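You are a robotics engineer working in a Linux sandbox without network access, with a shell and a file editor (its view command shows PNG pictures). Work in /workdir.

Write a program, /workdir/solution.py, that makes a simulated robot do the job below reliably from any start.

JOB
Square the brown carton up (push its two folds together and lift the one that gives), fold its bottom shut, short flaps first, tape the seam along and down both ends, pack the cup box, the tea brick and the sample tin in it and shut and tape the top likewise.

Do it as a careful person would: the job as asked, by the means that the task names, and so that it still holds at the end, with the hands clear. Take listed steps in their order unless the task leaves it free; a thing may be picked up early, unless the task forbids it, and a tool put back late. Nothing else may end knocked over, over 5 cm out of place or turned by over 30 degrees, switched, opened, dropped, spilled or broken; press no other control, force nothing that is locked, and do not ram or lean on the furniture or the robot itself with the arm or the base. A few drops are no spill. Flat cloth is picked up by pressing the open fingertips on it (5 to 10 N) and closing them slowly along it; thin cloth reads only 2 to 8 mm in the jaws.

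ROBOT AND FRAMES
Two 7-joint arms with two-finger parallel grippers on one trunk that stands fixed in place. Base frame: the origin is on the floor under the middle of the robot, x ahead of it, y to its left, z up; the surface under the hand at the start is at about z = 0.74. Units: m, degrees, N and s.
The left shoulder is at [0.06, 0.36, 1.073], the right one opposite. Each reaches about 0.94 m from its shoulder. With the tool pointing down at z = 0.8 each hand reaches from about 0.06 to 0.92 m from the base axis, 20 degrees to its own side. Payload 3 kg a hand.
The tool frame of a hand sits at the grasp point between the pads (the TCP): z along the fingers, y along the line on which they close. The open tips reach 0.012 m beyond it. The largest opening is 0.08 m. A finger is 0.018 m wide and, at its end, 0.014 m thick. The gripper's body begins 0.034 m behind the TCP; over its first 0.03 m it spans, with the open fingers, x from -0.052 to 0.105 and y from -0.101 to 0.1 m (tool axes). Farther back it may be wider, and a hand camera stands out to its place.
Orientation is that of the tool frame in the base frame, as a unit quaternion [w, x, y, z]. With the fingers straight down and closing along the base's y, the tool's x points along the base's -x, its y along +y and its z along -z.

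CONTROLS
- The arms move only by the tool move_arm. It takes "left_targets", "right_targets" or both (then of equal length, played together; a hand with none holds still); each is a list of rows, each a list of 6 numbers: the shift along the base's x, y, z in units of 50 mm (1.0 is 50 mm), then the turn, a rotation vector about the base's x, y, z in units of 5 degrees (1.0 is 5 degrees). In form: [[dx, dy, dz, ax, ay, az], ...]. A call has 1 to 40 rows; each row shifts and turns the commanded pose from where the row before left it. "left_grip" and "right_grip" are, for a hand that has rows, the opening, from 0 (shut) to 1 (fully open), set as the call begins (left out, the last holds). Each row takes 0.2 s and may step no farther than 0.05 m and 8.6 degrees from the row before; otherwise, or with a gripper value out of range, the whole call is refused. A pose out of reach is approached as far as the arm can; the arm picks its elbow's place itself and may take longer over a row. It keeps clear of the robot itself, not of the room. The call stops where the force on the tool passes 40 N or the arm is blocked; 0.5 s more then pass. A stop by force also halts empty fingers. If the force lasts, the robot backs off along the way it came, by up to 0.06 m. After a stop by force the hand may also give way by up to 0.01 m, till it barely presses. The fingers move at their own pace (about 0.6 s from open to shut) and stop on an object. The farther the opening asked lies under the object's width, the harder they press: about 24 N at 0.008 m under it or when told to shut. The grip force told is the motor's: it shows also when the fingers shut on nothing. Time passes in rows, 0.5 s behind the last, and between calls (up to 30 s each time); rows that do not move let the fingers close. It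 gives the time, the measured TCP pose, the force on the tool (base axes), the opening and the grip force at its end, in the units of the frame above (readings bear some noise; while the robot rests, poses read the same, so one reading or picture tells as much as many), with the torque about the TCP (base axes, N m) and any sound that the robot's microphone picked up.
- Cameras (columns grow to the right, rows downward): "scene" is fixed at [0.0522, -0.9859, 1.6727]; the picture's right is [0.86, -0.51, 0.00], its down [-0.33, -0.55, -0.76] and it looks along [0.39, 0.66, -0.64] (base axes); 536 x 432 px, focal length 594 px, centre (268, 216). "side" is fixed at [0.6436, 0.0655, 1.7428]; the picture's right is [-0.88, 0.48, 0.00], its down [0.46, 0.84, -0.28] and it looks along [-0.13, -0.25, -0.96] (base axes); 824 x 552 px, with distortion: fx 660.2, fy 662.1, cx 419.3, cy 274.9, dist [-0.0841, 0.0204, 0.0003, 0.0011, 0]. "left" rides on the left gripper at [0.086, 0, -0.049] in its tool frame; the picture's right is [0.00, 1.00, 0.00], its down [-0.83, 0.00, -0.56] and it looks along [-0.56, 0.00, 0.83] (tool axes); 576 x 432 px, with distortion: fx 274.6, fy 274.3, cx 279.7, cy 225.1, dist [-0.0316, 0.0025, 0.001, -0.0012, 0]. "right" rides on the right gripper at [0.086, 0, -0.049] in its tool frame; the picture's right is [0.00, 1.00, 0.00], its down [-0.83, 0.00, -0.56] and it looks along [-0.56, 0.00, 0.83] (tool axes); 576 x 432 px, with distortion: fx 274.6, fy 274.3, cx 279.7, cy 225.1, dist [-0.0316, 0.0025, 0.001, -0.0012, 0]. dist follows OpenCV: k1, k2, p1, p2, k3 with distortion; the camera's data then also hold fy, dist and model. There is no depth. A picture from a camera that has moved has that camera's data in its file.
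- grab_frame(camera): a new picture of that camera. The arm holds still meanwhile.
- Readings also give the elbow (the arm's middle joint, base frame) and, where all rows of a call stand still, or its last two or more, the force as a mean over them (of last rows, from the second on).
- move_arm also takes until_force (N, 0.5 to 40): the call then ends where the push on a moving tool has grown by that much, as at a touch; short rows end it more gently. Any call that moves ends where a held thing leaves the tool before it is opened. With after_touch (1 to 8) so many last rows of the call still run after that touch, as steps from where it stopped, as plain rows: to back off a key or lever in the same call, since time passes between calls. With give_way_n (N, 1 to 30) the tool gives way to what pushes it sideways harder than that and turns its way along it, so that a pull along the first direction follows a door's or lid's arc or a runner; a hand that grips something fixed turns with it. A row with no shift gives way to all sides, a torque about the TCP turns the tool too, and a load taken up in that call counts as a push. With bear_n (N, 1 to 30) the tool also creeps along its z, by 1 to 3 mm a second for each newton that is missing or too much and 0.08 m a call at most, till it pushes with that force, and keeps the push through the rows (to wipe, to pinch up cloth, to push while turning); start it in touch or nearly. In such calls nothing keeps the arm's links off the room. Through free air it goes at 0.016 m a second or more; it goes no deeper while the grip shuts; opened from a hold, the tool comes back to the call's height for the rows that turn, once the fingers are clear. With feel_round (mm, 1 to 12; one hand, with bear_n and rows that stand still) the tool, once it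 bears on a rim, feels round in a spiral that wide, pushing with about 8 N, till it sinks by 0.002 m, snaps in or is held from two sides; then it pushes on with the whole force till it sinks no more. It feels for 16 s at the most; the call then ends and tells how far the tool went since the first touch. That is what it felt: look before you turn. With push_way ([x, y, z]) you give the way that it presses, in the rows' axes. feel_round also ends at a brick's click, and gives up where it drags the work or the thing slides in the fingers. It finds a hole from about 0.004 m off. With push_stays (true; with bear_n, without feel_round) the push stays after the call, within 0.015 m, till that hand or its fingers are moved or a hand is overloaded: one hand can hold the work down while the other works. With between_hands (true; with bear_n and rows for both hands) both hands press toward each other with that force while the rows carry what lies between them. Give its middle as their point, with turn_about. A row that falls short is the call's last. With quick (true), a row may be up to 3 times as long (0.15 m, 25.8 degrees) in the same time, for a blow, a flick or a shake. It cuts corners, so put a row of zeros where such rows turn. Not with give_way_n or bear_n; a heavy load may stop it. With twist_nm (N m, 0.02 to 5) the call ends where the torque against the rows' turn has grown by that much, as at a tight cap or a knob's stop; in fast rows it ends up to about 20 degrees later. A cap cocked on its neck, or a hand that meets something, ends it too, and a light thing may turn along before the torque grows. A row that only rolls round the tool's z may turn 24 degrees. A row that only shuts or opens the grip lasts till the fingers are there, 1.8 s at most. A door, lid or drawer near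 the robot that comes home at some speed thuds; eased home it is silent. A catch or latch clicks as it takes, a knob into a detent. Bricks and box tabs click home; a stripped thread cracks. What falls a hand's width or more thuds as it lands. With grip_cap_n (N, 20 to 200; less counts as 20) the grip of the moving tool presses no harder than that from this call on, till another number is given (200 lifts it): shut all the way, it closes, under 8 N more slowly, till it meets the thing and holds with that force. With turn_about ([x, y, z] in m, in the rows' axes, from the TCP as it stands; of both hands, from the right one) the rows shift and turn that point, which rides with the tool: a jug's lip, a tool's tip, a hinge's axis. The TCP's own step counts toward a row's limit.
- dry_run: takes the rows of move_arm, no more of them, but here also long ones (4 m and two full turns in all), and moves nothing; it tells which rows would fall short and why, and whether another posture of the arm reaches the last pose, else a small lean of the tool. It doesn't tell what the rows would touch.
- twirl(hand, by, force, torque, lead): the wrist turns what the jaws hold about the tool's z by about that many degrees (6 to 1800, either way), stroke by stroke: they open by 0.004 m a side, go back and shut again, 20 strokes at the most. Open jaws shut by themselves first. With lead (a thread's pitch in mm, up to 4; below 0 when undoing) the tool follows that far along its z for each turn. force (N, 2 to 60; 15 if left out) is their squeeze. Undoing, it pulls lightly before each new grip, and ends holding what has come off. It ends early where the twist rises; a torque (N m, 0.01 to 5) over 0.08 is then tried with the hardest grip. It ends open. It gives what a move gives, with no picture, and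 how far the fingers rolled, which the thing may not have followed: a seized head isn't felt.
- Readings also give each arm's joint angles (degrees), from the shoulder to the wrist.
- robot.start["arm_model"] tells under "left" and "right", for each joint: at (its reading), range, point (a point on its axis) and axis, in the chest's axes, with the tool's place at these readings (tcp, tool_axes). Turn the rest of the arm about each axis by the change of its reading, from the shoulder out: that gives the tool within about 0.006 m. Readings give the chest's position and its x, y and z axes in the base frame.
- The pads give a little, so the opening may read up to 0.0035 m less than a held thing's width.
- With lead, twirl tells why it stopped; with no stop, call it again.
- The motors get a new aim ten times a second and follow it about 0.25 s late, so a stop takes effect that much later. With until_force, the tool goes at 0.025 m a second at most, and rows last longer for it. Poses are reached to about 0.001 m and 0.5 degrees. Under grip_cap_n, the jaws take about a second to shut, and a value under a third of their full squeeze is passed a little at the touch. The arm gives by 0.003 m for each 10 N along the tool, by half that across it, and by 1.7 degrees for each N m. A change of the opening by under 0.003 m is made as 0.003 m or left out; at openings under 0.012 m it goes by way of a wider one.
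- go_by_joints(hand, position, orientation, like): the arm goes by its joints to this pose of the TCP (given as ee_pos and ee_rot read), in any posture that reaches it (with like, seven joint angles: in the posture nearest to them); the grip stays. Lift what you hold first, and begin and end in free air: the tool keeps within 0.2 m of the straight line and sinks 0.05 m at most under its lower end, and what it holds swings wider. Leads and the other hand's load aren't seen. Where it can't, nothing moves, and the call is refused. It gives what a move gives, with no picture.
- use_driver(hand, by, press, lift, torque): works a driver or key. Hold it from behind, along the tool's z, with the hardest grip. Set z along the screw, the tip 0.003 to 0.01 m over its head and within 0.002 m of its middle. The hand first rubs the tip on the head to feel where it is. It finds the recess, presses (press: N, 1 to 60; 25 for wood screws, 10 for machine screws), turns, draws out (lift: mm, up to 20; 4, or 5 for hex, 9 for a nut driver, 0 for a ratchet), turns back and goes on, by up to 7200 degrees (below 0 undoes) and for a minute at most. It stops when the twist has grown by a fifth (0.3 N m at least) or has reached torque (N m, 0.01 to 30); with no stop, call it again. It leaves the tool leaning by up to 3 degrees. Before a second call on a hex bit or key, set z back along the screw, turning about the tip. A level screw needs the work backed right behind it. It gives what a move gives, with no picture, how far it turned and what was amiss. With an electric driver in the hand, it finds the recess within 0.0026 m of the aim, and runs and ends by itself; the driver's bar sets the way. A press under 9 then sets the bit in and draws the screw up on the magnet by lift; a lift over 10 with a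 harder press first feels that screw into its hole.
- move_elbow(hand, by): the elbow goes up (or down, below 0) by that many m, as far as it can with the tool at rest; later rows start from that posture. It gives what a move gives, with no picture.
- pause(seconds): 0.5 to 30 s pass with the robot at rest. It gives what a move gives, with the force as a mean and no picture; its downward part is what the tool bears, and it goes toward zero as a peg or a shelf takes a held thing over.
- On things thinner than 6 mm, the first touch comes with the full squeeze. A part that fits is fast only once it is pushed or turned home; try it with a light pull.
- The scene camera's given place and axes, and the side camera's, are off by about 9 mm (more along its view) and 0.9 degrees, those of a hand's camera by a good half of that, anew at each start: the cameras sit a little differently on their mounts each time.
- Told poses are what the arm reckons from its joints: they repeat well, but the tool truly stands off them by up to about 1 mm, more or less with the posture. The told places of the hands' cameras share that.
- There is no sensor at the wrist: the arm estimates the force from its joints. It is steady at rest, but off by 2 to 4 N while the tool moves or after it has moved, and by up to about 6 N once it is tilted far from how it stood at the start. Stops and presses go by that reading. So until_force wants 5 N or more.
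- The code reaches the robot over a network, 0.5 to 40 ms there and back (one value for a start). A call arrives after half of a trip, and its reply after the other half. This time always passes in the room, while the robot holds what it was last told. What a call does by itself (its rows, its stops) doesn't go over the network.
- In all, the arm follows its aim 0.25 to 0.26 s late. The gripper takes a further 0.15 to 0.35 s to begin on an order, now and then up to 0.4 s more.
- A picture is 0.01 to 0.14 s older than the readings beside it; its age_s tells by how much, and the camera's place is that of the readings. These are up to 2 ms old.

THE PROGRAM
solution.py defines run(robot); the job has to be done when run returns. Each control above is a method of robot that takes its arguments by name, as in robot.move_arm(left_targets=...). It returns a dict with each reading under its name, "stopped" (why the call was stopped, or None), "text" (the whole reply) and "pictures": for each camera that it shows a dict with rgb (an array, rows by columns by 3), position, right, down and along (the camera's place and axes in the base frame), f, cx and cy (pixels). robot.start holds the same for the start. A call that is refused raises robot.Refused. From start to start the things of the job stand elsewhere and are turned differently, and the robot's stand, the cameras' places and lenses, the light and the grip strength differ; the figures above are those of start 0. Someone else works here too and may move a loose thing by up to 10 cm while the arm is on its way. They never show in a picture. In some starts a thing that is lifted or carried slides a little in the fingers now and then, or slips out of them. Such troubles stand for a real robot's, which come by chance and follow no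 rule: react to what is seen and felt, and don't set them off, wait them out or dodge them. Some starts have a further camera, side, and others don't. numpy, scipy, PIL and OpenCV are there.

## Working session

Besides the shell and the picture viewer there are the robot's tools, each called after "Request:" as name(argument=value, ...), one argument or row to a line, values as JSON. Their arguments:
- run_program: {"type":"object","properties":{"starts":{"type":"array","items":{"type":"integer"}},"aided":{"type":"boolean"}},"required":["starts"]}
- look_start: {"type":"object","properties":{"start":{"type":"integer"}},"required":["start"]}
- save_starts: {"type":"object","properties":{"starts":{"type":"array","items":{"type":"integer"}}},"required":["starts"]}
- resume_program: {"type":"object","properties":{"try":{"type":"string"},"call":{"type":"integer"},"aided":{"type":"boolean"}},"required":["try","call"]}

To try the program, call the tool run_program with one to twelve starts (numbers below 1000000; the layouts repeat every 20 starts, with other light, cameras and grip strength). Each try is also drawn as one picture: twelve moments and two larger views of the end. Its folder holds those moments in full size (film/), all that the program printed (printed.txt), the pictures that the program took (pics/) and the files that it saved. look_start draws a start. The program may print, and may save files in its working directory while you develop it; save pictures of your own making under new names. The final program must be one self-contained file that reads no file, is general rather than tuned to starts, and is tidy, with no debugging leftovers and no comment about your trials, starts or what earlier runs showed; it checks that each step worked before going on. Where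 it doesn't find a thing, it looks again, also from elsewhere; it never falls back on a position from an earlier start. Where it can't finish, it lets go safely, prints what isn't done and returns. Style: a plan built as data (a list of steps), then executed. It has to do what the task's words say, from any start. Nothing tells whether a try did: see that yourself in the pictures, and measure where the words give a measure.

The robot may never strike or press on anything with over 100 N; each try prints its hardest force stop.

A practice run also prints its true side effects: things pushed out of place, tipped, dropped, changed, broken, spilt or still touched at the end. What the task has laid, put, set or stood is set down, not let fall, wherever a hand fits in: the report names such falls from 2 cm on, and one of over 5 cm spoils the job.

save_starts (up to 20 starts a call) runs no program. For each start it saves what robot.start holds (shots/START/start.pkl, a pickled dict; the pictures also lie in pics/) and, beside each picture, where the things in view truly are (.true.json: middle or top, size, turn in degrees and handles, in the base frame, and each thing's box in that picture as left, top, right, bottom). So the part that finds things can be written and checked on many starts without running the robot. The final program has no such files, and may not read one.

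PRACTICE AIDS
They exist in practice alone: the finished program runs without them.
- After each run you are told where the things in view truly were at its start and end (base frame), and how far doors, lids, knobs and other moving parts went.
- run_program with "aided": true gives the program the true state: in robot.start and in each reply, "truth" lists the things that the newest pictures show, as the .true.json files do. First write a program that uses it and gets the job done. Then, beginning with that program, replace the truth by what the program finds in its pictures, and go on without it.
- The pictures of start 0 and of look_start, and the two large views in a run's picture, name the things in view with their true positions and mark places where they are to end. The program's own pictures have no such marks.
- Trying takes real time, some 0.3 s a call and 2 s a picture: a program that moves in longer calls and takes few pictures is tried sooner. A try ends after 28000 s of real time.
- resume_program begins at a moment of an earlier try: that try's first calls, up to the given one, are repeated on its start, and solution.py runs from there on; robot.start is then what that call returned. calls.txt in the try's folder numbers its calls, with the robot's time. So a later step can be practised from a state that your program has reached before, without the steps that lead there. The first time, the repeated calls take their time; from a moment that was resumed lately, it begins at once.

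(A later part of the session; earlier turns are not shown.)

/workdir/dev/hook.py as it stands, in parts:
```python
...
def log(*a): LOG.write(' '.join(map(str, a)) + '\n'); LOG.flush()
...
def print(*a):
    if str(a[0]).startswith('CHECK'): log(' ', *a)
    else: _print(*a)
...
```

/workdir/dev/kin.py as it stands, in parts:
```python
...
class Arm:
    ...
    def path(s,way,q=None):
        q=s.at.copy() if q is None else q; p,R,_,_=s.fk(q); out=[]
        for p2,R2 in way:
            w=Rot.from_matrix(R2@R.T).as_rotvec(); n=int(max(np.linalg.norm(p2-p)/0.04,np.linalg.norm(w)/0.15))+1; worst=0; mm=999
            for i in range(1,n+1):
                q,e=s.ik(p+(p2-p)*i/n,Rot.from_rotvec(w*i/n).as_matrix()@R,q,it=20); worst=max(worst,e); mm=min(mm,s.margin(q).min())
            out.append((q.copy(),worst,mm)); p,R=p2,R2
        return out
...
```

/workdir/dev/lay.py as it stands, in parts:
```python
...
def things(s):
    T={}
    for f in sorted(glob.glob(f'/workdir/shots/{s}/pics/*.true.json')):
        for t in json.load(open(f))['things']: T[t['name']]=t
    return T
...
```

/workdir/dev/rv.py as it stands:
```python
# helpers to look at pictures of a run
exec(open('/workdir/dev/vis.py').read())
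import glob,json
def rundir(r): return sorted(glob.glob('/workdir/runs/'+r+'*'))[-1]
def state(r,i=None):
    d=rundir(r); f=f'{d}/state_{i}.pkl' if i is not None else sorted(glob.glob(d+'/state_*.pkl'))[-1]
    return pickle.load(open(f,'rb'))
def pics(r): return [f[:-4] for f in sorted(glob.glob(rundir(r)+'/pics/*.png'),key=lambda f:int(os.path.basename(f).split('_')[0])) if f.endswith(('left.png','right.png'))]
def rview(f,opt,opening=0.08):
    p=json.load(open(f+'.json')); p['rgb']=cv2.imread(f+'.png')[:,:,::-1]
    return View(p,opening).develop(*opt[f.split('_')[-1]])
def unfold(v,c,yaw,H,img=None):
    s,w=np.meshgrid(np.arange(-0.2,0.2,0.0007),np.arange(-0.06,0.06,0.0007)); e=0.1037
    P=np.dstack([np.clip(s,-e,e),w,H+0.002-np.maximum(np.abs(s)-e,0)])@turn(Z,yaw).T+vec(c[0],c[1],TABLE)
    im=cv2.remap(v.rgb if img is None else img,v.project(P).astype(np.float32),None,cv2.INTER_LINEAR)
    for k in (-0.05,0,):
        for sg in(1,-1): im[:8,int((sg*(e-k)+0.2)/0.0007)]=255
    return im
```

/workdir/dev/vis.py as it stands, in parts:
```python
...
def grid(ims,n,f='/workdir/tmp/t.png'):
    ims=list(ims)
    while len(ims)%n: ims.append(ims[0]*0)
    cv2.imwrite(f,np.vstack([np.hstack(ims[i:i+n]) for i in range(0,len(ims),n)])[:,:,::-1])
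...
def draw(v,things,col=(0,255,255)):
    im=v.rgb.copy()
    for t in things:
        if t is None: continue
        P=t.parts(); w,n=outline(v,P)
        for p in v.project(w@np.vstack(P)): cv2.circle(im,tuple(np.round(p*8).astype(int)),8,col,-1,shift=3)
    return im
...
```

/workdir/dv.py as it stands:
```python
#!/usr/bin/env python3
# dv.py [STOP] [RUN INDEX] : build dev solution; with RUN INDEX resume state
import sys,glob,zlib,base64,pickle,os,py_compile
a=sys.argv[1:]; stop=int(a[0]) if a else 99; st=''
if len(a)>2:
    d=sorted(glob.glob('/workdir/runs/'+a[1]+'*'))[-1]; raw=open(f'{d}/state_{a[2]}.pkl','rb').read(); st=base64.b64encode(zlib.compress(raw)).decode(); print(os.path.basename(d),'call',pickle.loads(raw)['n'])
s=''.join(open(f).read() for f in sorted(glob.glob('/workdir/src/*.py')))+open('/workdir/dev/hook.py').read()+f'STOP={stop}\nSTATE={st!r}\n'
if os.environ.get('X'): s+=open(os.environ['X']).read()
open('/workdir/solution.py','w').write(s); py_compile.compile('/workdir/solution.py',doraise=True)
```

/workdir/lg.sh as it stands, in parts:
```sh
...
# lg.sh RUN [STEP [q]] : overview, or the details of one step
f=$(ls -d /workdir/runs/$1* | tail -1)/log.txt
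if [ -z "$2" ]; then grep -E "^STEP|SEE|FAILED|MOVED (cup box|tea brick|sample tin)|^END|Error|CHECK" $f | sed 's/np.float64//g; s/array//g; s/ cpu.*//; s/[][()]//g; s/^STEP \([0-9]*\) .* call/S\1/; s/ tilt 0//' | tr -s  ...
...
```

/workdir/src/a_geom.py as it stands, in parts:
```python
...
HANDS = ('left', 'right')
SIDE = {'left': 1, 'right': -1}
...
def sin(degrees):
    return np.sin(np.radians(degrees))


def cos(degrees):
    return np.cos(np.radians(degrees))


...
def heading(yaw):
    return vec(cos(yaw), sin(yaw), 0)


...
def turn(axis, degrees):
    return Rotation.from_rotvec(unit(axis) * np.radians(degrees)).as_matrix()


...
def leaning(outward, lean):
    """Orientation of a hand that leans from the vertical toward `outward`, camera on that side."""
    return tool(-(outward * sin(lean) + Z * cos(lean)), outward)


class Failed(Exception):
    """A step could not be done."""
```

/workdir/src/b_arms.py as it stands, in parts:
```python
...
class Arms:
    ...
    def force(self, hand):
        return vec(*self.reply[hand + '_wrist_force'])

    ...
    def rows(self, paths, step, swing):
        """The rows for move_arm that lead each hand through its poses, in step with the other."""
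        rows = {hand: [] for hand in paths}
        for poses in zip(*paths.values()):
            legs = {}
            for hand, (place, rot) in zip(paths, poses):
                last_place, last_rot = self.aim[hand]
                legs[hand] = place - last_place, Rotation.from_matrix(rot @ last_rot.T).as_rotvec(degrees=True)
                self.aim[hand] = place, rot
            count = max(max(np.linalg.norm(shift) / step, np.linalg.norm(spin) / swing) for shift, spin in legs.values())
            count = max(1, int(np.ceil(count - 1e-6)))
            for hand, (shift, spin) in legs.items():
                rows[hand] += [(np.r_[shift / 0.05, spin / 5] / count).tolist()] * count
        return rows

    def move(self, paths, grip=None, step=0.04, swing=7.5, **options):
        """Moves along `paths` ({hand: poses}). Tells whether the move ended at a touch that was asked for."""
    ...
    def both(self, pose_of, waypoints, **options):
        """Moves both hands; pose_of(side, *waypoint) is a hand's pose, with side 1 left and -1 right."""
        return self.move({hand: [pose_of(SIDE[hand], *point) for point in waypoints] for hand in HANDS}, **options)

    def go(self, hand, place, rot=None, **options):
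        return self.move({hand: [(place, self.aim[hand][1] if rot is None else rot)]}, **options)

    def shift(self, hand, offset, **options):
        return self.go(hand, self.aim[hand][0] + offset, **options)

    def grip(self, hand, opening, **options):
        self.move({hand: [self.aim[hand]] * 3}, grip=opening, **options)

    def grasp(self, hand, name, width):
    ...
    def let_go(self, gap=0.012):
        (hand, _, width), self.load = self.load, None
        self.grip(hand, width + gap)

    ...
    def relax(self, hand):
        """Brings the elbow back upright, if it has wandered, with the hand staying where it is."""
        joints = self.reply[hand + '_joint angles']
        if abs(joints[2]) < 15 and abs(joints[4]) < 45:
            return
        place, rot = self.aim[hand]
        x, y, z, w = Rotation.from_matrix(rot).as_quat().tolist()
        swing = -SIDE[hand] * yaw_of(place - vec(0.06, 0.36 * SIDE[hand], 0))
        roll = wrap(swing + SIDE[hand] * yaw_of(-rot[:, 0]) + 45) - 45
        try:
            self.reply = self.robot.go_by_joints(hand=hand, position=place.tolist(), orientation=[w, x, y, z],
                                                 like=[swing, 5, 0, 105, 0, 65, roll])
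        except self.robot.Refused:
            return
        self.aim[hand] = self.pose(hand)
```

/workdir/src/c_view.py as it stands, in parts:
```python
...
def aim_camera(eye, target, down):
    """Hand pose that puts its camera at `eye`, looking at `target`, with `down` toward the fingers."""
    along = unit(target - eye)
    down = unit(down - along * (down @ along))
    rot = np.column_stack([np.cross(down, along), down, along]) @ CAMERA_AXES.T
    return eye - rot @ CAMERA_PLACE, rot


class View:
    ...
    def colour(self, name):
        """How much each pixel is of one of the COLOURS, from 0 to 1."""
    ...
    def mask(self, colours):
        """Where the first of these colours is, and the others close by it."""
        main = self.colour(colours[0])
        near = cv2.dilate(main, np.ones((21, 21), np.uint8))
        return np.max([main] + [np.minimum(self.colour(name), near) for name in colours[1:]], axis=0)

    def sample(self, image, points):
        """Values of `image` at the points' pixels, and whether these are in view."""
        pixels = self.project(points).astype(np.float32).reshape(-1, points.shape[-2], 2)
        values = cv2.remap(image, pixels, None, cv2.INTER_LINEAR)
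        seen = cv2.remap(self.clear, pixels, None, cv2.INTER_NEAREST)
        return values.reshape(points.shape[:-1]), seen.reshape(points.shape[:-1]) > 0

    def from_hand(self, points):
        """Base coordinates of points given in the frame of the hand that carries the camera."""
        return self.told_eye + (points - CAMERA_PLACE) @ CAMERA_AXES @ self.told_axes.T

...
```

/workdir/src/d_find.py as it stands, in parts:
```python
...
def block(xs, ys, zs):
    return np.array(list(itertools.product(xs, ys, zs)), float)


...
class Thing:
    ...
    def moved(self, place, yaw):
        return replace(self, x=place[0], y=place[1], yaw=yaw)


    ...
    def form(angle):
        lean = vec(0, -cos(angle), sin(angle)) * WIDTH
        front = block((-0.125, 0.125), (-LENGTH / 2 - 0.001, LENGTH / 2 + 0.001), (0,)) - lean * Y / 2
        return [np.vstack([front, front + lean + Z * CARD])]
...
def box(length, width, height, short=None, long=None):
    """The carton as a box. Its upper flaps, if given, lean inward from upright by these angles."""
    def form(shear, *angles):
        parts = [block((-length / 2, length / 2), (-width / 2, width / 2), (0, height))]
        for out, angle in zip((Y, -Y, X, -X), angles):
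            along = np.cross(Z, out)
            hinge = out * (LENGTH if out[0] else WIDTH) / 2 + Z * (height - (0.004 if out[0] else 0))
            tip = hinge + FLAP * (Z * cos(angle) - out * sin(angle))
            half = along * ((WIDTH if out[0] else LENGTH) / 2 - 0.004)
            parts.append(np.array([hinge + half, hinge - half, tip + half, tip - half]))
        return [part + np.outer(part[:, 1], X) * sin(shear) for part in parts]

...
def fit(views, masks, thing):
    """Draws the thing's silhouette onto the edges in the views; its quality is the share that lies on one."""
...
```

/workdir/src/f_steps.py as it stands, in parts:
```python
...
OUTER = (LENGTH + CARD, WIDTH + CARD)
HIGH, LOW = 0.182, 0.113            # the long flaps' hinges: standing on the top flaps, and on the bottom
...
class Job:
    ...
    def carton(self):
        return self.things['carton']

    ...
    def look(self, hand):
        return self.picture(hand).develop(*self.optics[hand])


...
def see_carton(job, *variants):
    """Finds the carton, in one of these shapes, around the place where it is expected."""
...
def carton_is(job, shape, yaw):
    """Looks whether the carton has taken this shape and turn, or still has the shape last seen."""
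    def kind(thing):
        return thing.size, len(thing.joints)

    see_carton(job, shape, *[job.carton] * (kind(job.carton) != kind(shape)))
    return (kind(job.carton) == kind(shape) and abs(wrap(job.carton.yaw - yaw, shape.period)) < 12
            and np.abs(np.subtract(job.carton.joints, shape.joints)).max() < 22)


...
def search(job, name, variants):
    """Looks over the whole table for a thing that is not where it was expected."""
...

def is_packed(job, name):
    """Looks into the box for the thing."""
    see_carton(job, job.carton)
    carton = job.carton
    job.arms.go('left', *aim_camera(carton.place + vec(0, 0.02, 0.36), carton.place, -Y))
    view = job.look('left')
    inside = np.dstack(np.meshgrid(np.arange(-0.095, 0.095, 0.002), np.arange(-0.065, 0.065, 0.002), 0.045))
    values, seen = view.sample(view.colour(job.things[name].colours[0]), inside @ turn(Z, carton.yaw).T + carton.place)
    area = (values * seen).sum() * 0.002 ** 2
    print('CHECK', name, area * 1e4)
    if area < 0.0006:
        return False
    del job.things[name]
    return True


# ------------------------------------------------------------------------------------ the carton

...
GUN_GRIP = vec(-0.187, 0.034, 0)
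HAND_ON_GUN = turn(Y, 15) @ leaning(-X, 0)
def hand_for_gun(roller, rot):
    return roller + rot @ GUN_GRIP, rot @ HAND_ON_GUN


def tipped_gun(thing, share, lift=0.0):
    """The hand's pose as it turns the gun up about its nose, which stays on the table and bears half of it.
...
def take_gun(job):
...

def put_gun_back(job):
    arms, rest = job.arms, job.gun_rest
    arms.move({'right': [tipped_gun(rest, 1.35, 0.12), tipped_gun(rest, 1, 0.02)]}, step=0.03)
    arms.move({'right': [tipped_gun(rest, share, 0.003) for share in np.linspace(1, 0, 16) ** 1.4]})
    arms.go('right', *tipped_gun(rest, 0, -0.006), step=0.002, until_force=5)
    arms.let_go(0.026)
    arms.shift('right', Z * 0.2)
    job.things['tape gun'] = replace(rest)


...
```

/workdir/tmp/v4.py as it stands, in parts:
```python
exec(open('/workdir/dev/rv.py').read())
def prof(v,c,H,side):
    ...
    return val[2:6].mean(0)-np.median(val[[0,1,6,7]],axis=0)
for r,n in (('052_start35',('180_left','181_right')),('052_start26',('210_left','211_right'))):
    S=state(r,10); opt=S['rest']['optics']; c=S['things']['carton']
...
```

```bash
cd /workdir && python3 - <<'E'
import re
def sub(f,a,b):
    s=open(f).read(); assert s.count(a)==1,(f,a,s.count(a)); open(f,'w').write(s.replace(a,b))
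F='src/f_steps.py'; B='src/b_arms.py'
sub(B,"""                self.aim[hand] = place, rot
                astray.append(hand)""","""                self.aim[hand] = place, rot
                astray += [hand] * bool(np.any(rows[hand]))""")
sub(B,"""        joints = self.reply[hand + '_joint angles']
        if abs""","""        joints = self.reply[hand + '_joint angles']
        if np.linalg.norm(self.pose(hand)[0] - self.aim[hand][0]) > 0.0025:
            self.aim[hand] = self.pose(hand)
        if abs""")
sub(B,"""    def grip(self, hand, opening, **options):
        self.move({hand: [self.aim[hand]] * 3}, grip=opening, **options)
""","""    def grip(self, hand, opening):
        self.move({hand: [self.aim[hand]] * 3}, grip=opening)
""")
sub(B,"bool(np.any(rows[hand]))","bool(np.abs(rows[hand]).max() > 1e-6)")
s=open(F).read()
a=s.index('def is_packed'); b=s.index('# ------------------------------------------------------------------------------------ the carton')
s=s[:a]+'''def is_packed(job, name):
    """Looks into the box, from both sides, for the thing's colour."""
    views = see_carton(job, job.carton)
    inside = np.dstack(np.meshgrid(np.arange(-0.095, 0.095, 0.002), np.arange(-0.065, 0.065, 0.002), 0.05))
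    inside = inside @ turn(Z, job.carton.yaw).T + job.carton.place
    shown = np.max([np.multiply(*view.sample(view.colour(job.things[name].colours[0]), inside)) for view in views], axis=0)
    print('CHECK', name, shown.sum() * 0.002 ** 2 * 1e4)
    if shown.sum() * 0.002 ** 2 < 0.0006:
        return False
    del job.things[name]
    return True


'''+s[b:]
a=s.index('def put_gun_back')
s=s[:a]+'''def check_hold_on_gun(job):
    """Looks whether the handle still fills its place in the picture of the hand that holds it."""
    view = job.look('right')
    face = np.dstack(np.meshgrid(np.linspace(-0.282, -0.176, 30), (0.0217, 0.034, 0.0463), 0.0145))
    (one_side, middle, other_side), _ = view.sample(view.colour('red'), view.from_hand((face - GUN_GRIP) @ HAND_ON_GUN))
    print('CHECK gun', middle[:2].mean(), middle[-2:].mean(), one_side[:8].mean(), other_side[:8].mean())
    if min(middle[:2].mean(), middle[-2:].mean()) < 0.3 or min(one_side[:8].mean(), other_side[:8].mean()) > 0.6:
        raise Failed('the tape gun has shifted in the fingers')


def put_gun_back(job):
    arms, rest = job.arms, job.gun_rest
    arms.move({'right': [tipped_gun(rest, 1.35, 0.12), tipped_gun(rest, 1, 0.04)]}, step=0.03)
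    arms.move({'right': [tipped_gun(rest, share, 0.03) for share in np.linspace(1, 0, 12) ** 1.4]})
    arms.go('right', *tipped_gun(rest, 0, -0.004), step=0.003, until_force=8)
    arms.let_go(0.026)
    arms.shift('right', Z * 0.2)
    job.things['tape gun'] = replace(rest)


def tape(job, height):
    """Rolls tape up the far end, along the seam and down the near end, while the left hand holds the flaps down."""
    arms, yaw = job.arms, job.carton.yaw
    u, w = heading(yaw), heading(yaw + 90)

    def point(along, up, across=0.0):
        return job.carton.place + u * along + w * across + Z * (height + 0.002 + up)

    def gun_at(along, up, pitch, across=0.0):
        return hand_for_gun(point(along, up, across), turn(Z, yaw) @ turn(Y, pitch) @ turn(X, 90))

    def roller():
        place, rot = arms.pose('right')
        offset = place - rot @ HAND_ON_GUN.T @ GUN_GRIP - point(0, 0)
        return offset @ u, offset[2]

    def steer(*waypoints, step=0.006):
        arms.move({'right': [gun_at(*waypoint) for waypoint in waypoints]}, step=step)

    def press(force, way, rise=0.0):
        """Presses with that force, over and above what the arm reads in free air, and then rolls up or down."""
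        place, rot = arms.aim['right']
        arms.move({'right': [(place, rot)] * 14 + [(place + Z * rise, rot)]}, step=0.005,
                  bear_n=float(np.clip(force - idle @ way, 1, 30)), push_way=way.tolist())

    take_gun(job)
    steer((0.1, 0.12, 40, -0.22), step=0.04)
    arms.move({'left': [(point(-0.065, up), leaning(u, 0)) for up in (0.16, 0.075)]}, grip=0.076)
    arms.go('left', point(-0.065, 0.035), step=0.01)
    arms.go('left', point(-0.065, 0.0065), step=0.006, grip=0.048)
    steer((0.14, 0.08, 90), (0.135, 0.04, 100), step=0.03)
    check_hold_on_gun(job)
    steer((0.127, -0.05, 100), step=0.03)
    idle = arms.force('right')
    steer((0.12, -0.06, 100), (0.114, -0.06, 100))
    press(8, -u, 0.057)
    along, _ = roller()
    steer((along, 0.012, 100), (along - 0.002, 0.022, 96), (0.1, 0.022, 90))
    press(11, -Z)
    slid = roller()[1] - 0.0112

    def on_top(along, pitch):
        give = 0.0017 + 0.004 * cos(pitch) ** 2
        return along - slid * cos(pitch), 0.011 + slid * sin(pitch) - give, pitch

    steer(on_top(0.083, 90))
    arms.move({'left': [(point(*stop), leaning(u, 0)) for stop in ((-0.065, 0.06), (-0.03, 0.15, 0.2), (0.07, 0.17, 0.2))]})
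    steer(*(on_top(*stop) for stop in ((0.068, 77), (0.053, 65), (0.035, 53), (0.015, 42), (-0.025, 35),
                                       (-0.065, 28), (-0.098, 22))))
    arms.go('left', point(0.07, 0.06), grip=0.068)
    arms.go('left', point(0.07, 0.003), step=0.01)
    steer(on_top(-0.112, 20), (-0.12 - slid, 0.002, 20), (-0.12 - slid, -0.004, 20))
    press(7, u, slid * sin(20) - 0.056)
    along, up = roller()
    steer((along - 0.004, up - 0.01, 25), (along - 0.006, up - 0.02, 35), (along - 0.012, up - 0.02, 42),
          (-0.15, -0.078, 42))
    steer((-0.15, 0.05, 45), step=0.04)
    steer((-0.1, 0.12, 40, -0.25), step=0.04)
    arms.go('left', point(0.07, 0.17))
    put_gun_back(job)


def is_taped(job, height):
    """Looks at the box from beyond its two ends: tape has to lie along the seam and down both of them."""
    if not carton_is(job, box(*OUTER, height, long=90), job.carton.yaw):
        return False
    top, end = job.carton.place + Z * (height + 0.002), OUTER[0] / 2

    def pose(side):
        out = heading(job.carton.yaw + 40) * side
        return aim_camera(top + out * 0.29 + Z * 0.19, top, -out)

    job.arms.both(pose, [()])
    run, across = np.meshgrid(np.arange(0.003, end + 0.075, 0.006), (-0.012, -0.006, 0.006, 0.012, -0.05, -0.04, 0.04, 0.05))
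    points = np.dstack([np.minimum(run, end), across, -np.maximum(run - end, 0)])
    for hand in HANDS:
        view = job.look(hand)
        yellow, _ = view.sample(view.tint @ np.float32((1, -1)), points @ turn(Z, job.carton.yaw + 90 - 90 * SIDE[hand]).T + top)
        contrast = yellow[:4].mean(axis=0) - np.median(yellow[4:], axis=0)
        print('CHECK tape', ' '.join('%d' % c for c in contrast * 100))
        if contrast[run[0] < end - 0.01].min() < 0.2 or contrast[np.abs(run[0] - end - 0.02) < 0.013].min() < 0.04:
            return False
    job.things['carton'] = box(*OUTER, height + 0.002).moved(job.carton.place, job.carton.yaw)
    return True
'''
open(F,'w').write(s)
E
./dv.py
```

```text
(no output)
```

```bash
cd /workdir && cat > tmp/v5.py <<'E'
exec(open('/workdir/dev/rv.py').read())
r='052_start35'; ims=[]
for i,shape,n in ((11,box(*OUTER,HIGH+.002),('189_left','190_right')),(12,box(HIGH+.002,OUTER[1],OUTER[0]),('199_left','200_right'))):
    S=state(r,i); opt=S['rest']['optics']; c=S['things']['carton']
    t=replace(shape.moved(c[:2],c[2]),joints=c[4])
    for k in n:
        v=rview(rundir(r)+'/pics/'+k,opt); m=v.mask(t.colours)
        ims+= [draw(v,[t])[40:340,110:460], np.dstack([(m*255).astype(np.uint8)]*3)[40:340,110:460]]
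grid(ims,4)
E
python3 tmp/v5.py
```

```text
(no output)
```

View /workdir/tmp/t.png

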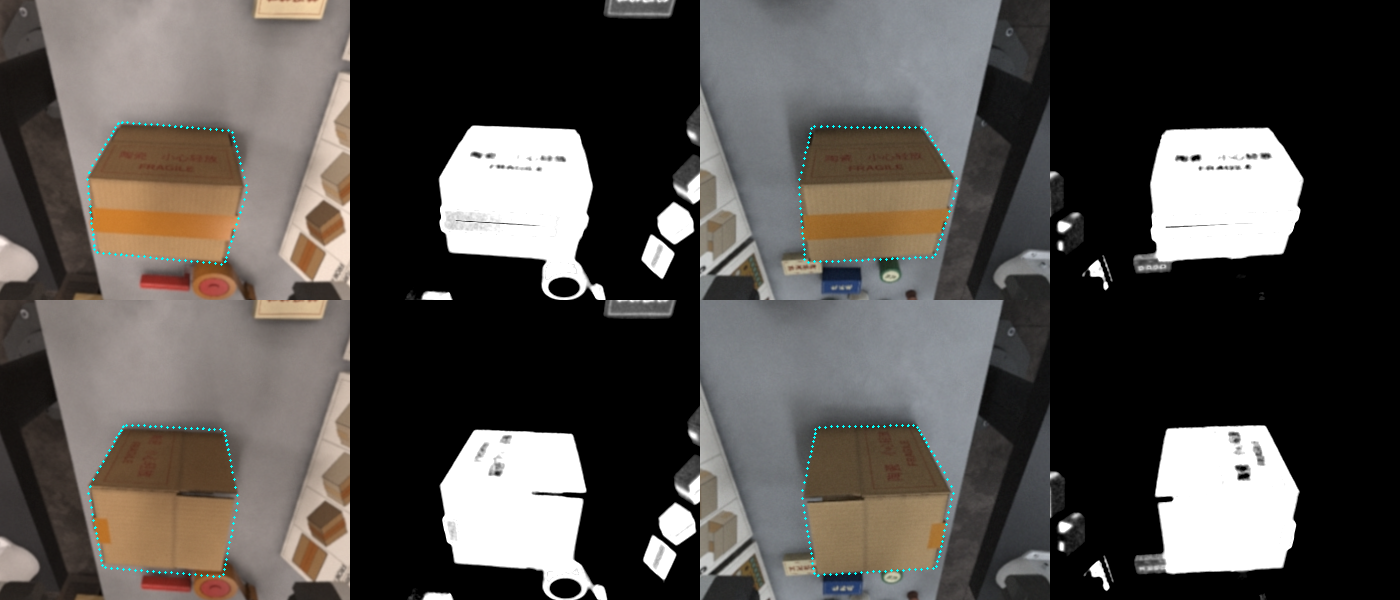

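```bash
cd /workdir && cat > tmp/v6.py <<'E'
exec(open('/workdir/dev/rv.py').read())
import re
shapes={5:(OUTER+(HIGH,),dict(short=0,long=0)),6:(OUTER+(HIGH,),dict(long=0)),7:(OUTER+(HIGH,),dict(long=0)),8:(OUTER+(HIGH,),dict(long=52)),9:(OUTER+(HIGH,),dict(long=52)),
 11:(OUTER+(HIGH+.002,),{}),12:((HIGH+.002,OUTER[1],OUTER[0]),{}),13:(OUTER+(LOW,),dict(short=0,long=0)),14:(OUTER+(LOW,),dict(short=0,long=-56))}
def step_pics(r):
    """step index -> picture files, from log order"""
    P=[p for p in pics(r) if not os.path.basename(p).startswith('000')]; out={}; k=0; cur=None
    for l in open(rundir(r)+'/log.txt'):
        if l.startswith('STEP'): cur=int(l.split()[1])
        if ' pic ' in l: out.setdefault(cur,[]).append(P[k]); k+=1
    return out
for r in sys.argv[1:]:
    SP=step_pics(r)
    for i,(size,fl) in shapes.items():
        S=state(r,i); opt=S['rest']['optics']; c=S['things']['carton']
        V=[rview(p,opt) for p in SP[i-1][-2:]]; M=[v.mask(('card','tape')) for v in V]
        b=box(*size,**fl)
        t=replace(b,form=lambda a,b_,h,*j: box(size[0]+a/1000,size[1]+b_/1000,size[2]+h/1000,**fl).form(*j),joints=(0,0,0,*c[4]),slack=(8,8,8,*b.slack)).moved(c[:2],c[2])
        f=fit(V,M,t); f0=fit(V,M,b.moved(c[:2],c[2])); print(r[-2:],i-1,'q %.2f -> %.2f'%(f0.quality,f.quality),np.round(f.joints[:4],1))
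E
python3 tmp/v6.py 052_start35 052_start26
python3 - <<'E'
s=open('/workdir/tmp/v6.py').read()
a=s.index('def step_pics'); b=s.index('for r in sys.argv')
open('/workdir/dev/rv.py','a').write(s[a:b])
E
```

```text
35 4 q 0.68 -> 0.88 [-7.2 -8.7  1.5 14. ]
35 5 q 0.74 -> 0.89 [-8.2 -4.3 -0.6  0.7]
35 6 q 0.77 -> 0.93 [-6.1 -5.8  0.   2.3]
35 7 q 0.74 -> 0.86 [-5.8 -5.7 -0.8  2.4]
35 8 q 0.82 -> 0.92 [-5.9 -5.9  0.4  1.7]
35 10 q 0.59 -> 0.87 [-5.7 -5.8 -0.9  2.3]
35 11 q 0.58 -> 0.78 [-5.  -2.3 -3.1  0.1]
35 12 q 0.88 -> 0.93 [-4.5 -6.7 -2.9 -2.8]
35 13 q 0.89 -> 0.90 [-1.4 -5.4 -0.5 -2.4]
26 4 q 0.82 -> 0.93 [-7.8 -3.8 -0.7  2.1]
26 5 q 0.79 -> 0.88 [-9.  -3.2  1.3  1.2]
26 6 q 0.78 -> 0.94 [-5.3 -7.5  1.3  2.5]
26 7 q 0.81 -> 0.90 [-5.3 -6.4  1.2  2.4]
26 8 q 0.87 -> 0.92 [-4.9 -5.4  1.4  3. ]
26 10 q 0.69 -> 0.91 [-6.2 -7.   1.7  2.4]
26 11 q 0.63 -> 0.76 [-3.3 -5.8 -3.3  1.3]
26 12 q 0.85 -> 0.92 [-3.1 -8.9 -0.6 -2.8]
26 13 q 0.86 -> 0.87 [-2.  -7.8  1.2 -2.4]
```

```bash
cd /workdir && cat > dev/ed.py <<'E'
def sub(f,a,b):
    f='/workdir/src/'+{'a':'a_geom','b':'b_arms','c':'c_view','d':'d_find','e':'e_layout','f':'f_steps','g':'g_main'}[f]+'.py'
    s=open(f).read(); assert s.count(a)==1,(f,a,s.count(a)); open(f,'w').write(s.replace(a,b))
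def fn(f,name,new):
    """replace a top-level def"""
    import re
    f='/workdir/src/'+{'a':'a_geom','b':'b_arms','c':'c_view','d':'d_find','e':'e_layout','f':'f_steps','g':'g_main'}[f]+'.py'
    s=open(f).read(); a=s.index('\ndef '+name+'(')+1; m=re.search(r'\n\n\n(?=\S)',s[a:]); b=a+m.start() if m else len(s)-1
    open(f,'w').write(s[:a]+new.strip('\n')+s[b:])
E
python3 - <<'E'
exec(open('/workdir/dev/ed.py').read())
sub('d',"""        parts = [block((-length / 2, length / 2), (-width / 2, width / 2), (0, height))]
        for out""","""        x, y = length / 2 - 0.0027, width / 2 - 0.0027     # its corners are open by the card's thickness
        parts = [block((-x, x), (-y, y), (0, height))]
        for out""")
sub('f',"see_carton(job, shape, *[job.carton] * (kind(job.carton) != kind(shape)))","see_carton(job, shape, job.carton)")
E
./dv.py
```

```text
(no output)
```

Request:
run_program(
  starts=[26,28,31,21],
  aided=true,
)

```text
start 26: the program ran to its end; ended at 123 s after 89 calls; force stops 1, the hardest at 40 N; side effects: none; picture: runs/054_start26/film.png
truly, at the start (base frame, m): brown carton middle [0.387, -0.196, 0.742], turned -69.0 degrees; cup box middle [0.391, 0.145, 0.762], turned -85.0 degrees; brown carton inside top [0.341, -0.214, 0.813], turned -69.0 degrees; tea brick middle [0.484, 0.025, 0.753], turned 131.0 degrees; sample tin middle [0.585, 0.166, 0.762], turned -101.0 degrees; brown carton back wall middle [0.437, -0.327, 0.751], turned to 178.0 degrees (shut 90.0, open 0.0); brown carton back top flap middle [0.523, -0.293, 0.751], turned to 0.0 degrees (shut 90.0, open 0.0); leaflet middle [0.804, 0.23, 0.873], turned -90.0 degrees; brown carton back bottom flap middle [0.352, -0.36, 0.751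], turned to 0.0 degrees (shut 90.0, open 0.0); brown carton left wall middle [0.376, -0.168, 0.748], turned to 2.0 degrees (shut 90.0, open 0.0); brown carton front top flap middle [0.472, -0.163, 0.742], turned to 0.0 degrees (shut 90.0, open 0.0); celadon strainer middle [0.555, 0.295, 0.752], turned 90.0 degrees; brown carton left top flap middle [0.457, -0.136, 0.748], turned to 0.0 degrees (shut 90.0, open 0.0); small caddy middle [0.473, 0.265, 0.765], turned 90.0 degrees; brown carton front bottom flap middle [0.302, -0.229, 0.742], turned to 0.0 degrees (shut 90.0, open 0.0); brown carton left bottom flap middle [0.294, -0.2, 0.748], turned to 0.0 degrees (shut 90.0, open 0.0)
truly, at the end (base frame, m): brown carton middle [0.455, -0.041, 0.742], turned -85.0 degrees; cup box middle [0.388, 0.223, 0.762], turned -90.0 degrees; brown carton inside top [0.405, -0.045, 0.813], turned -85.0 degrees; tea brick middle [0.644, 0.224, 0.753], turned 90.0 degrees; sample tin middle [0.553, 0.198, 0.762], turned -101.0 degrees; brown carton back wall middle [0.465, -0.173, 0.792], turned to 160.6 degrees (shut 90.0, open 0.0); brown carton left wall middle [0.452, -0.007, 0.769], turned to 19.4 degrees (shut 90.0, open 0.0); brown carton left top flap middle [0.539, 0.001, 0.769], turned to 0.0 degrees (shut 90.0, open 0.0); brown carton back top flap middle [0.556, -0.165, 0.792], turned to -0.0 degrees (shut 90.0, open 0.0); brown carton back bottom flap middle [0.374, -0.18, 0.792], turned to -0.0 degrees (shut 90.0, open 0.0); brown carton right wall middle [0.468, -0.207, 0.765], turned to 19.4 degrees (shut 90.0, open 0.0)
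truly, parts that move: brown carton back wall turns from 90 (shut) to 0 (open) degrees: 178 at the start, 123.6 to 178 on the way, 160.6 at the end; brown carton back top flap turns from 90 (shut) to 0 (open) degrees: 0 at the start, 0 to 0 on the way, -0 at the end; brown carton back bottom flap turns from 90 (shut) to 0 (open) degrees: 0 at the start, 0 to 0 on the way, -0 at the end; brown carton left wall turns from 90 (shut) to 0 (open) degrees: 2 at the start, 2 to 56.4 on the way, 19.4 at the end; brown carton front top flap turns from 90 (shut) to 0 (open) degrees: 0 at the start, 0 to 0.1 on the way, 0.1 at the end; brown carton left top flap turns from 90 (shut) to 0 (open) degrees: 0 at the start, 0 to 0 on the way, 0 at the end; brown carton front bottom flap turns from 90 (shut) to 0 (open) degrees: 0 at the start, 0 to 0.1 on the way, 0.1 at the end; brown carton left bottom flap turns from 90 (shut) to 0 (open) degrees: 0 at the start, 0 to 0 on the way, 0 at the end
square the carton up: stopped in row 3 (left hand): the force on the tool passed its limit at 40 N (the readings are from after the stop); the commanded pose is now the measured one
Not done: square the carton up; stand it bottom up; fold the short bottom flaps; turn its seam away from the robot; fold the long bottom flaps; set it for taping the bottom; tape the bottom; set it straight; roll it onto its end; roll it upright; open its top wide; pack the cup box; pack the tea brick; pack the sample tin; fold the short top flaps; fold the long top flaps; set it for taping the top; tape the top

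start 28: the program ran to its end; ended at 67 s after 49 calls; force stops 1, the hardest at 40 N; side effects: none; picture: runs/054_start28/film.png
truly, at the start (base frame, m): brown carton middle [0.483, 0.077, 0.742], turned -83.0 degrees; cup box middle [0.354, 0.256, 0.762], turned 41.0 degrees; brown carton inside top [0.434, 0.07, 0.813], turned -83.0 degrees; tea brick middle [0.471, 0.273, 0.753], turned 115.0 degrees; sample tin middle [0.657, 0.276, 0.762], turned -41.0 degrees; leaflet middle [0.825, -0.081, 0.873], turned -81.0 degrees; brown carton back top flap middle [0.591, -0.05, 0.751], turned to 0.0 degrees (shut 90.0, open 0.0); brown carton right top flap middle [0.591, -0.081, 0.744], turned to -0.0 degrees (shut 90.0, open 0.0); brown carton back wall middle [0.501, -0.062, 0.751], turned to 178.0 degrees (shut 90.0, open 0.0); brown carton front top flap middle [0.573, 0.089, 0.742], turned to 0.0 degrees (shut 90.0, open 0.0); brown carton right wall middle [0.505, -0.092, 0.744], turned to 2.0 degrees (shut 90.0, open 0.0); brown carton left top flap middle [0.566, 0.118, 0.748], turned to 0.0 degrees (shut 90.0, open 0.0); celadon cup middle [0.445, 0.47, 0.755], turned 90.0 degrees; small caddy middle [0.523, 0.415, 0.765], turned 90.0 degrees; caddy stopper middle [0.523, 0.49, 0.751], turned 90.0 degrees; brown carton left wall middle [0.479, 0.107, 0.748], turned to 2.0 degrees (shut 90.0, open 0.0)
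truly, at the end (base frame, m): brown carton middle [0.492, -0.046, 0.742], turned -89.0 degrees; cup box middle [0.354, 0.256, 0.762], turned 41.0 degrees; brown carton inside top [0.443, -0.047, 0.813], turned -89.0 degrees; tea brick middle [0.471, 0.273, 0.753], turned 115.0 degrees; sample tin middle [0.657, 0.276, 0.762], turned -41.0 degrees; brown carton back wall middle [0.495, -0.178, 0.793], turned to 160.3 degrees (shut 90.0, open 0.0); brown carton back top flap middle [0.586, -0.176, 0.793], turned to -0.0 degrees (shut 90.0, open 0.0); brown carton back bottom flap middle [0.404, -0.18, 0.793], turned to -0.0 degrees (shut 90.0, open 0.0); brown carton left wall middle [0.492, -0.011, 0.769], turned to 19.7 degrees (shut 90.0, open 0.0); brown carton left top flap middle [0.579, -0.01, 0.769], turned to 0.0 degrees (shut 90.0, open 0.0); red tape gun middle [0.477, -0.407, 0.769], turned 0.0 degrees; brown carton right wall middle [0.496, -0.213, 0.766], turned to 19.7 degrees (shut 90.0, open 0.0); brown carton right top flap middle [0.583, -0.211, 0.765], turned to -0.0 degrees (shut 90.0, open 0.0)
truly, parts that move: brown carton back top flap turns from 90 (shut) to 0 (open) degrees: 0 at the start, 0 to 0 on the way, -0 at the end; brown carton right top flap turns from 90 (shut) to 0 (open) degrees: -0 at the start, -0 to -0 on the way, -0 at the end; brown carton back wall turns from 90 (shut) to 0 (open) degrees: 178 at the start, 123.7 to 178 on the way, 160.3 at the end; brown carton front top flap turns from 90 (shut) to 0 (open) degrees: 0 at the start, 0 to 0.1 on the way, 0.1 at the end; brown carton right wall turns from 90 (shut) to 0 (open) degrees: 2 at the start, 2 to 56.3 on the way, 19.7 at the end; brown carton left top flap turns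 from 90 (shut) to 0 (open) degrees: 0 at the start, 0 to 0 on the way, 0 at the end; brown carton left wall turns from 90 (shut) to 0 (open) degrees: 2 at the start, 2 to 56.3 on the way, 19.7 at the end; brown carton left bottom flap turns from 90 (shut) to 0 (open) degrees: 0 at the start, 0 to 0 on the way, 0 at the end
square the carton up: stopped in row 3 (left hand): the force on the tool passed its limit at 40 N (the readings are from after the stop); the commanded pose is now the measured one
Not done: square the carton up; stand it bottom up; fold the short bottom flaps; turn its seam away from the robot; fold the long bottom flaps; set it for taping the bottom; tape the bottom; set it straight; roll it onto its end; roll it upright; open its top wide; pack the cup box; pack the tea brick; pack the sample tin; fold the short top flaps; fold the long top flaps; set it for taping the top; tape the top

start 31: the program ran to its end; ended at 542 s after 304 calls; force stops 0; side effects: none; picture: runs/054_start31/film.png
truly, at the start (base frame, m): brown carton middle [0.501, -0.207, 0.742], turned -127.0 degrees; cup box middle [0.354, 0.072, 0.762], turned 87.0 degrees; brown carton inside top [0.461, -0.177, 0.813], turned -127.0 degrees; tea brick middle [0.503, -0.024, 0.753], turned 109.0 degrees; sample tin middle [0.626, -0.018, 0.762], turned 88.0 degrees; small caddy middle [0.473, 0.215, 0.765], turned 90.0 degrees; celadon strainer middle [0.555, 0.245, 0.752], turned 90.0 degrees; caddy stopper middle [0.473, 0.29, 0.751], turned 90.0 degrees; brown carton back top flap middle [0.489, -0.374, 0.751], turned to 0.0 degrees (shut 90.0, open 0.0); bamboo scoop middle [0.623, 0.29, 0.747], turned -90.0 degrees; brown carton right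 top flap middle [0.468, -0.395, 0.744], turned to -0.0 degrees (shut 90.0, open 0.0); celadon pitcher middle [0.555, 0.34, 0.766], turned -90.0 degrees; leaflet middle [0.804, 0.18, 0.873], turned -90.0 degrees; celadon cup middle [0.395, 0.27, 0.755], turned 90.0 degrees; brown carton back wall middle [0.416, -0.319, 0.751], turned to 178.0 degrees (shut 90.0, open 0.0); leaflet middle [0.762, -0.331, 0.873], turned -88.0 degrees
truly, at the end (base frame, m): brown carton middle [0.493, -0.095, 0.866], turned 28.0 degrees; cup box middle [0.376, 0.169, 0.762], turned 90.0 degrees; brown carton inside top [0.459, -0.032, 0.916], turned 28.0 degrees; tea brick middle [0.569, 0.143, 0.753], turned 0.0 degrees; sample tin middle [0.65, 0.145, 0.762], turned 148.0 degrees; brown carton front bottom flap middle [0.479, -0.07, 0.944], turned to 53.0 degrees (shut 90.0, open 0.0); brown carton back bottom flap middle [0.444, 0.009, 0.944], turned to 53.2 degrees (shut 90.0, open 0.0); brown carton right bottom flap middle [0.52, 0.002, 0.918], turned to 90.4 degrees (shut 90.0, open 0.0); brown carton left bottom flap middle [0.404, -0.063, 0.918], turned to 90.1 degrees (shut 90.0, open 0.0); brown carton back wall middle [0.431, 0.034, 0.866], turned to 92.8 degrees (shut 90.0, open 0.0); brown carton right wall middle [0.552, 0.018, 0.866], turned to 87.2 degrees (shut 90.0, open 0.0); brown carton left wall middle [0.372, -0.078, 0.866], turned to 87.2 degrees (shut 90.0, open 0.0); small caddy middle [0.473, 0.215, 0.765], turned 90.0 degrees; brown carton front top flap middle [0.493, -0.095, 0.775], turned to 0.7 degrees (shut 90.0, open 0.0); brown carton back top flap middle [0.431, 0.033, 0.775], turned to 1.7 degrees (shut 90.0, open 0.0); brown carton right top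 flap middle [0.552, 0.017, 0.779], turned to -0.0 degrees (shut 90.0, open 0.0)
truly, parts that move: brown carton back top flap turns from 90 (shut) to 0 (open) degrees: 0 at the start, -0.1 to 1.7 on the way, 1.7 at the end; brown carton right top flap turns from 90 (shut) to 0 (open) degrees: -0 at the start, -0 to -0 on the way, -0 at the end; brown carton back wall turns from 90 (shut) to 0 (open) degrees: 178 at the start, 45 to 178 on the way, 92.8 at the end; brown carton right wall turns from 90 (shut) to 0 (open) degrees: 2 at the start, 2 to 135 on the way, 87.2 at the end; brown carton back bottom flap turns from 90 (shut) to 0 (open) degrees: 0 at the start, -0.4 to 90.3 on the way, 53.2 at the end; brown carton right bottom flap turns from 90 (shut) to 0 (open) degrees: -0 at the start, -0 to 149.9 on the way, 90.4 at the end; brown carton front bottom flap turns from 90 (shut) to 0 (open) degrees: 0 at the start, 0 to 90.3 on the way, 53 at the end; brown carton left bottom flap turns from 90 (shut) to 0 (open) degrees: 0 at the start, 0 to 149.1 on the way, 90.1 at the end
make room for the carton: the tea brick slipped out of the fingers
tape the bottom: the tape gun has shifted in the fingers
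tape the bottom: the tape gun has shifted in the fingers
tape the bottom: the tape gun has shifted in the fingers
tape the bottom: the tape gun has shifted in the fingers
tape the bottom: the tape gun has shifted in the fingers
Not done: tape the bottom; set it straight; roll it onto its end; roll it upright; open its top wide; pack the cup box; pack the tea brick; pack the sample tin; fold the short top flaps; fold the long top flaps; set it for taping the top; tape the top

start 21: the program ran to its end; ended at 457 s after 247 calls; force stops 0; side effects: none; picture: runs/054_start21/film.png
truly, at the start (base frame, m): brown carton middle [0.546, -0.034, 0.742], turned -115.0 degrees; cup box middle [0.459, 0.288, 0.762], turned 7.0 degrees; brown carton inside top [0.501, -0.014, 0.813], turned -115.0 degrees; tea brick middle [0.612, 0.246, 0.753], turned 105.0 degrees; sample tin middle [0.501, 0.175, 0.762], turned 63.0 degrees; brown carton back top flap middle [0.571, -0.2, 0.751], turned to 0.0 degrees (shut 90.0, open 0.0); brown carton front top flap middle [0.629, -0.073, 0.742], turned to 0.0 degrees (shut 90.0, open 0.0); brown carton left top flap middle [0.638, -0.044, 0.748], turned to 0.0 degrees (shut 90.0, open 0.0); brown carton back wall middle [0.488, -0.161, 0.751], turned to 178.0 degrees (shut 90.0, open 0.0); brown carton left wall middle [0.559, -0.007, 0.748], turned to 2.0 degrees (shut 90.0, open 0.0); brown carton right top flap middle [0.554, -0.225, 0.744], turned to -0.0 degrees (shut 90.0, open 0.0); brown carton right wall middle [0.475, -0.189, 0.744], turned to 2.0 degrees (shut 90.0, open 0.0); brown carton back bottom flap middle [0.405, -0.123, 0.751], turned to 0.0 degrees (shut 90.0, open 0.0); brown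 carton left bottom flap middle [0.479, 0.03, 0.748], turned to 0.0 degrees (shut 90.0, open 0.0); brown carton front bottom flap middle [0.463, 0.004, 0.742], turned to 0.0 degrees (shut 90.0, open 0.0); small caddy middle [0.573, 0.415, 0.765], turned 90.0 degrees
truly, at the end (base frame, m): brown carton middle [0.516, -0.095, 0.866], turned 27.0 degrees; cup box middle [0.459, 0.288, 0.762], turned 7.0 degrees; brown carton inside top [0.483, -0.031, 0.916], turned 27.0 degrees; tea brick middle [0.612, 0.246, 0.753], turned 105.0 degrees; sample tin middle [0.55, 0.321, 0.762], turned -12.0 degrees; brown carton front bottom flap middle [0.503, -0.07, 0.944], turned to 53.0 degrees (shut 90.0, open 0.0); brown carton back bottom flap middle [0.469, 0.01, 0.944], turned to 53.1 degrees (shut 90.0, open 0.0); brown carton right bottom flap middle [0.544, 0.002, 0.918], turned to 90.0 degrees (shut 90.0, open 0.0); brown carton left bottom flap middle [0.428, -0.061, 0.918], turned to 90.2 degrees (shut 90.0, open 0.0); brown carton back wall middle [0.456, 0.035, 0.866], turned to 92.8 degrees (shut 90.0, open 0.0); brown carton right wall middle [0.577, 0.017, 0.866], turned to 87.2 degrees (shut 90.0, open 0.0); brown carton left wall middle [0.396, -0.076, 0.866], turned to 87.2 degrees (shut 90.0, open 0.0); brown carton front top flap middle [0.516, -0.095, 0.775], turned to 0.6 degrees (shut 90.0, open 0.0); brown carton back top flap middle [0.457, 0.035, 0.775], turned to 1.5 degrees (shut 90.0, open 0.0); brown carton right top flap middle [0.577, 0.016, 0.779], turned to -0.0 degrees (shut 90.0, open 0.0)
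truly, parts that move: brown carton back top flap turns from 90 (shut) to 0 (open) degrees: 0 at the start, -2.8 to 1.5 on the way, 1.5 at the end; brown carton front top flap turns from 90 (shut) to 0 (open) degrees: 0 at the start, -0.1 to 6.8 on the way, 0.6 at the end; brown carton left top flap turns from 90 (shut) to 0 (open) degrees: 0 at the start, 0 to 0 on the way, 0 at the end; brown carton back wall turns from 90 (shut) to 0 (open) degrees: 178 at the start, 45 to 178 on the way, 92.8 at the end; brown carton left wall turns from 90 (shut) to 0 (open) degrees: 2 at the start, 2 to 135 on the way, 87.2 at the end; brown carton right top flap turns from 90 (shut) to 0 (open) degrees: -0 at the start, -0 to -0 on the way, -0 at the end; brown carton right wall turns from 90 (shut) to 0 (open) degrees: 2 at the start, 2 to 135 on the way, 87.2 at the end; brown carton back bottom flap turns from 90 (shut) to 0 (open) degrees: 0 at the start, -0.2 to 90.3 on the way, 53.1 at the end
tape the bottom: the tape gun has shifted in the fingers
tape the bottom: the tape gun has shifted in the fingers
tape the bottom: the tape gun has shifted in the fingers
tape the bottom: the tape gun has shifted in the fingers
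tape the bottom: the tape gun has shifted in the fingers
Not done: tape the bottom; set it straight; roll it onto its end; roll it upright; open its top wide; pack the cup box; pack the tea brick; pack the sample tin; fold the short top flaps; fold the long top flaps; set it for taping the top; tape the top
```

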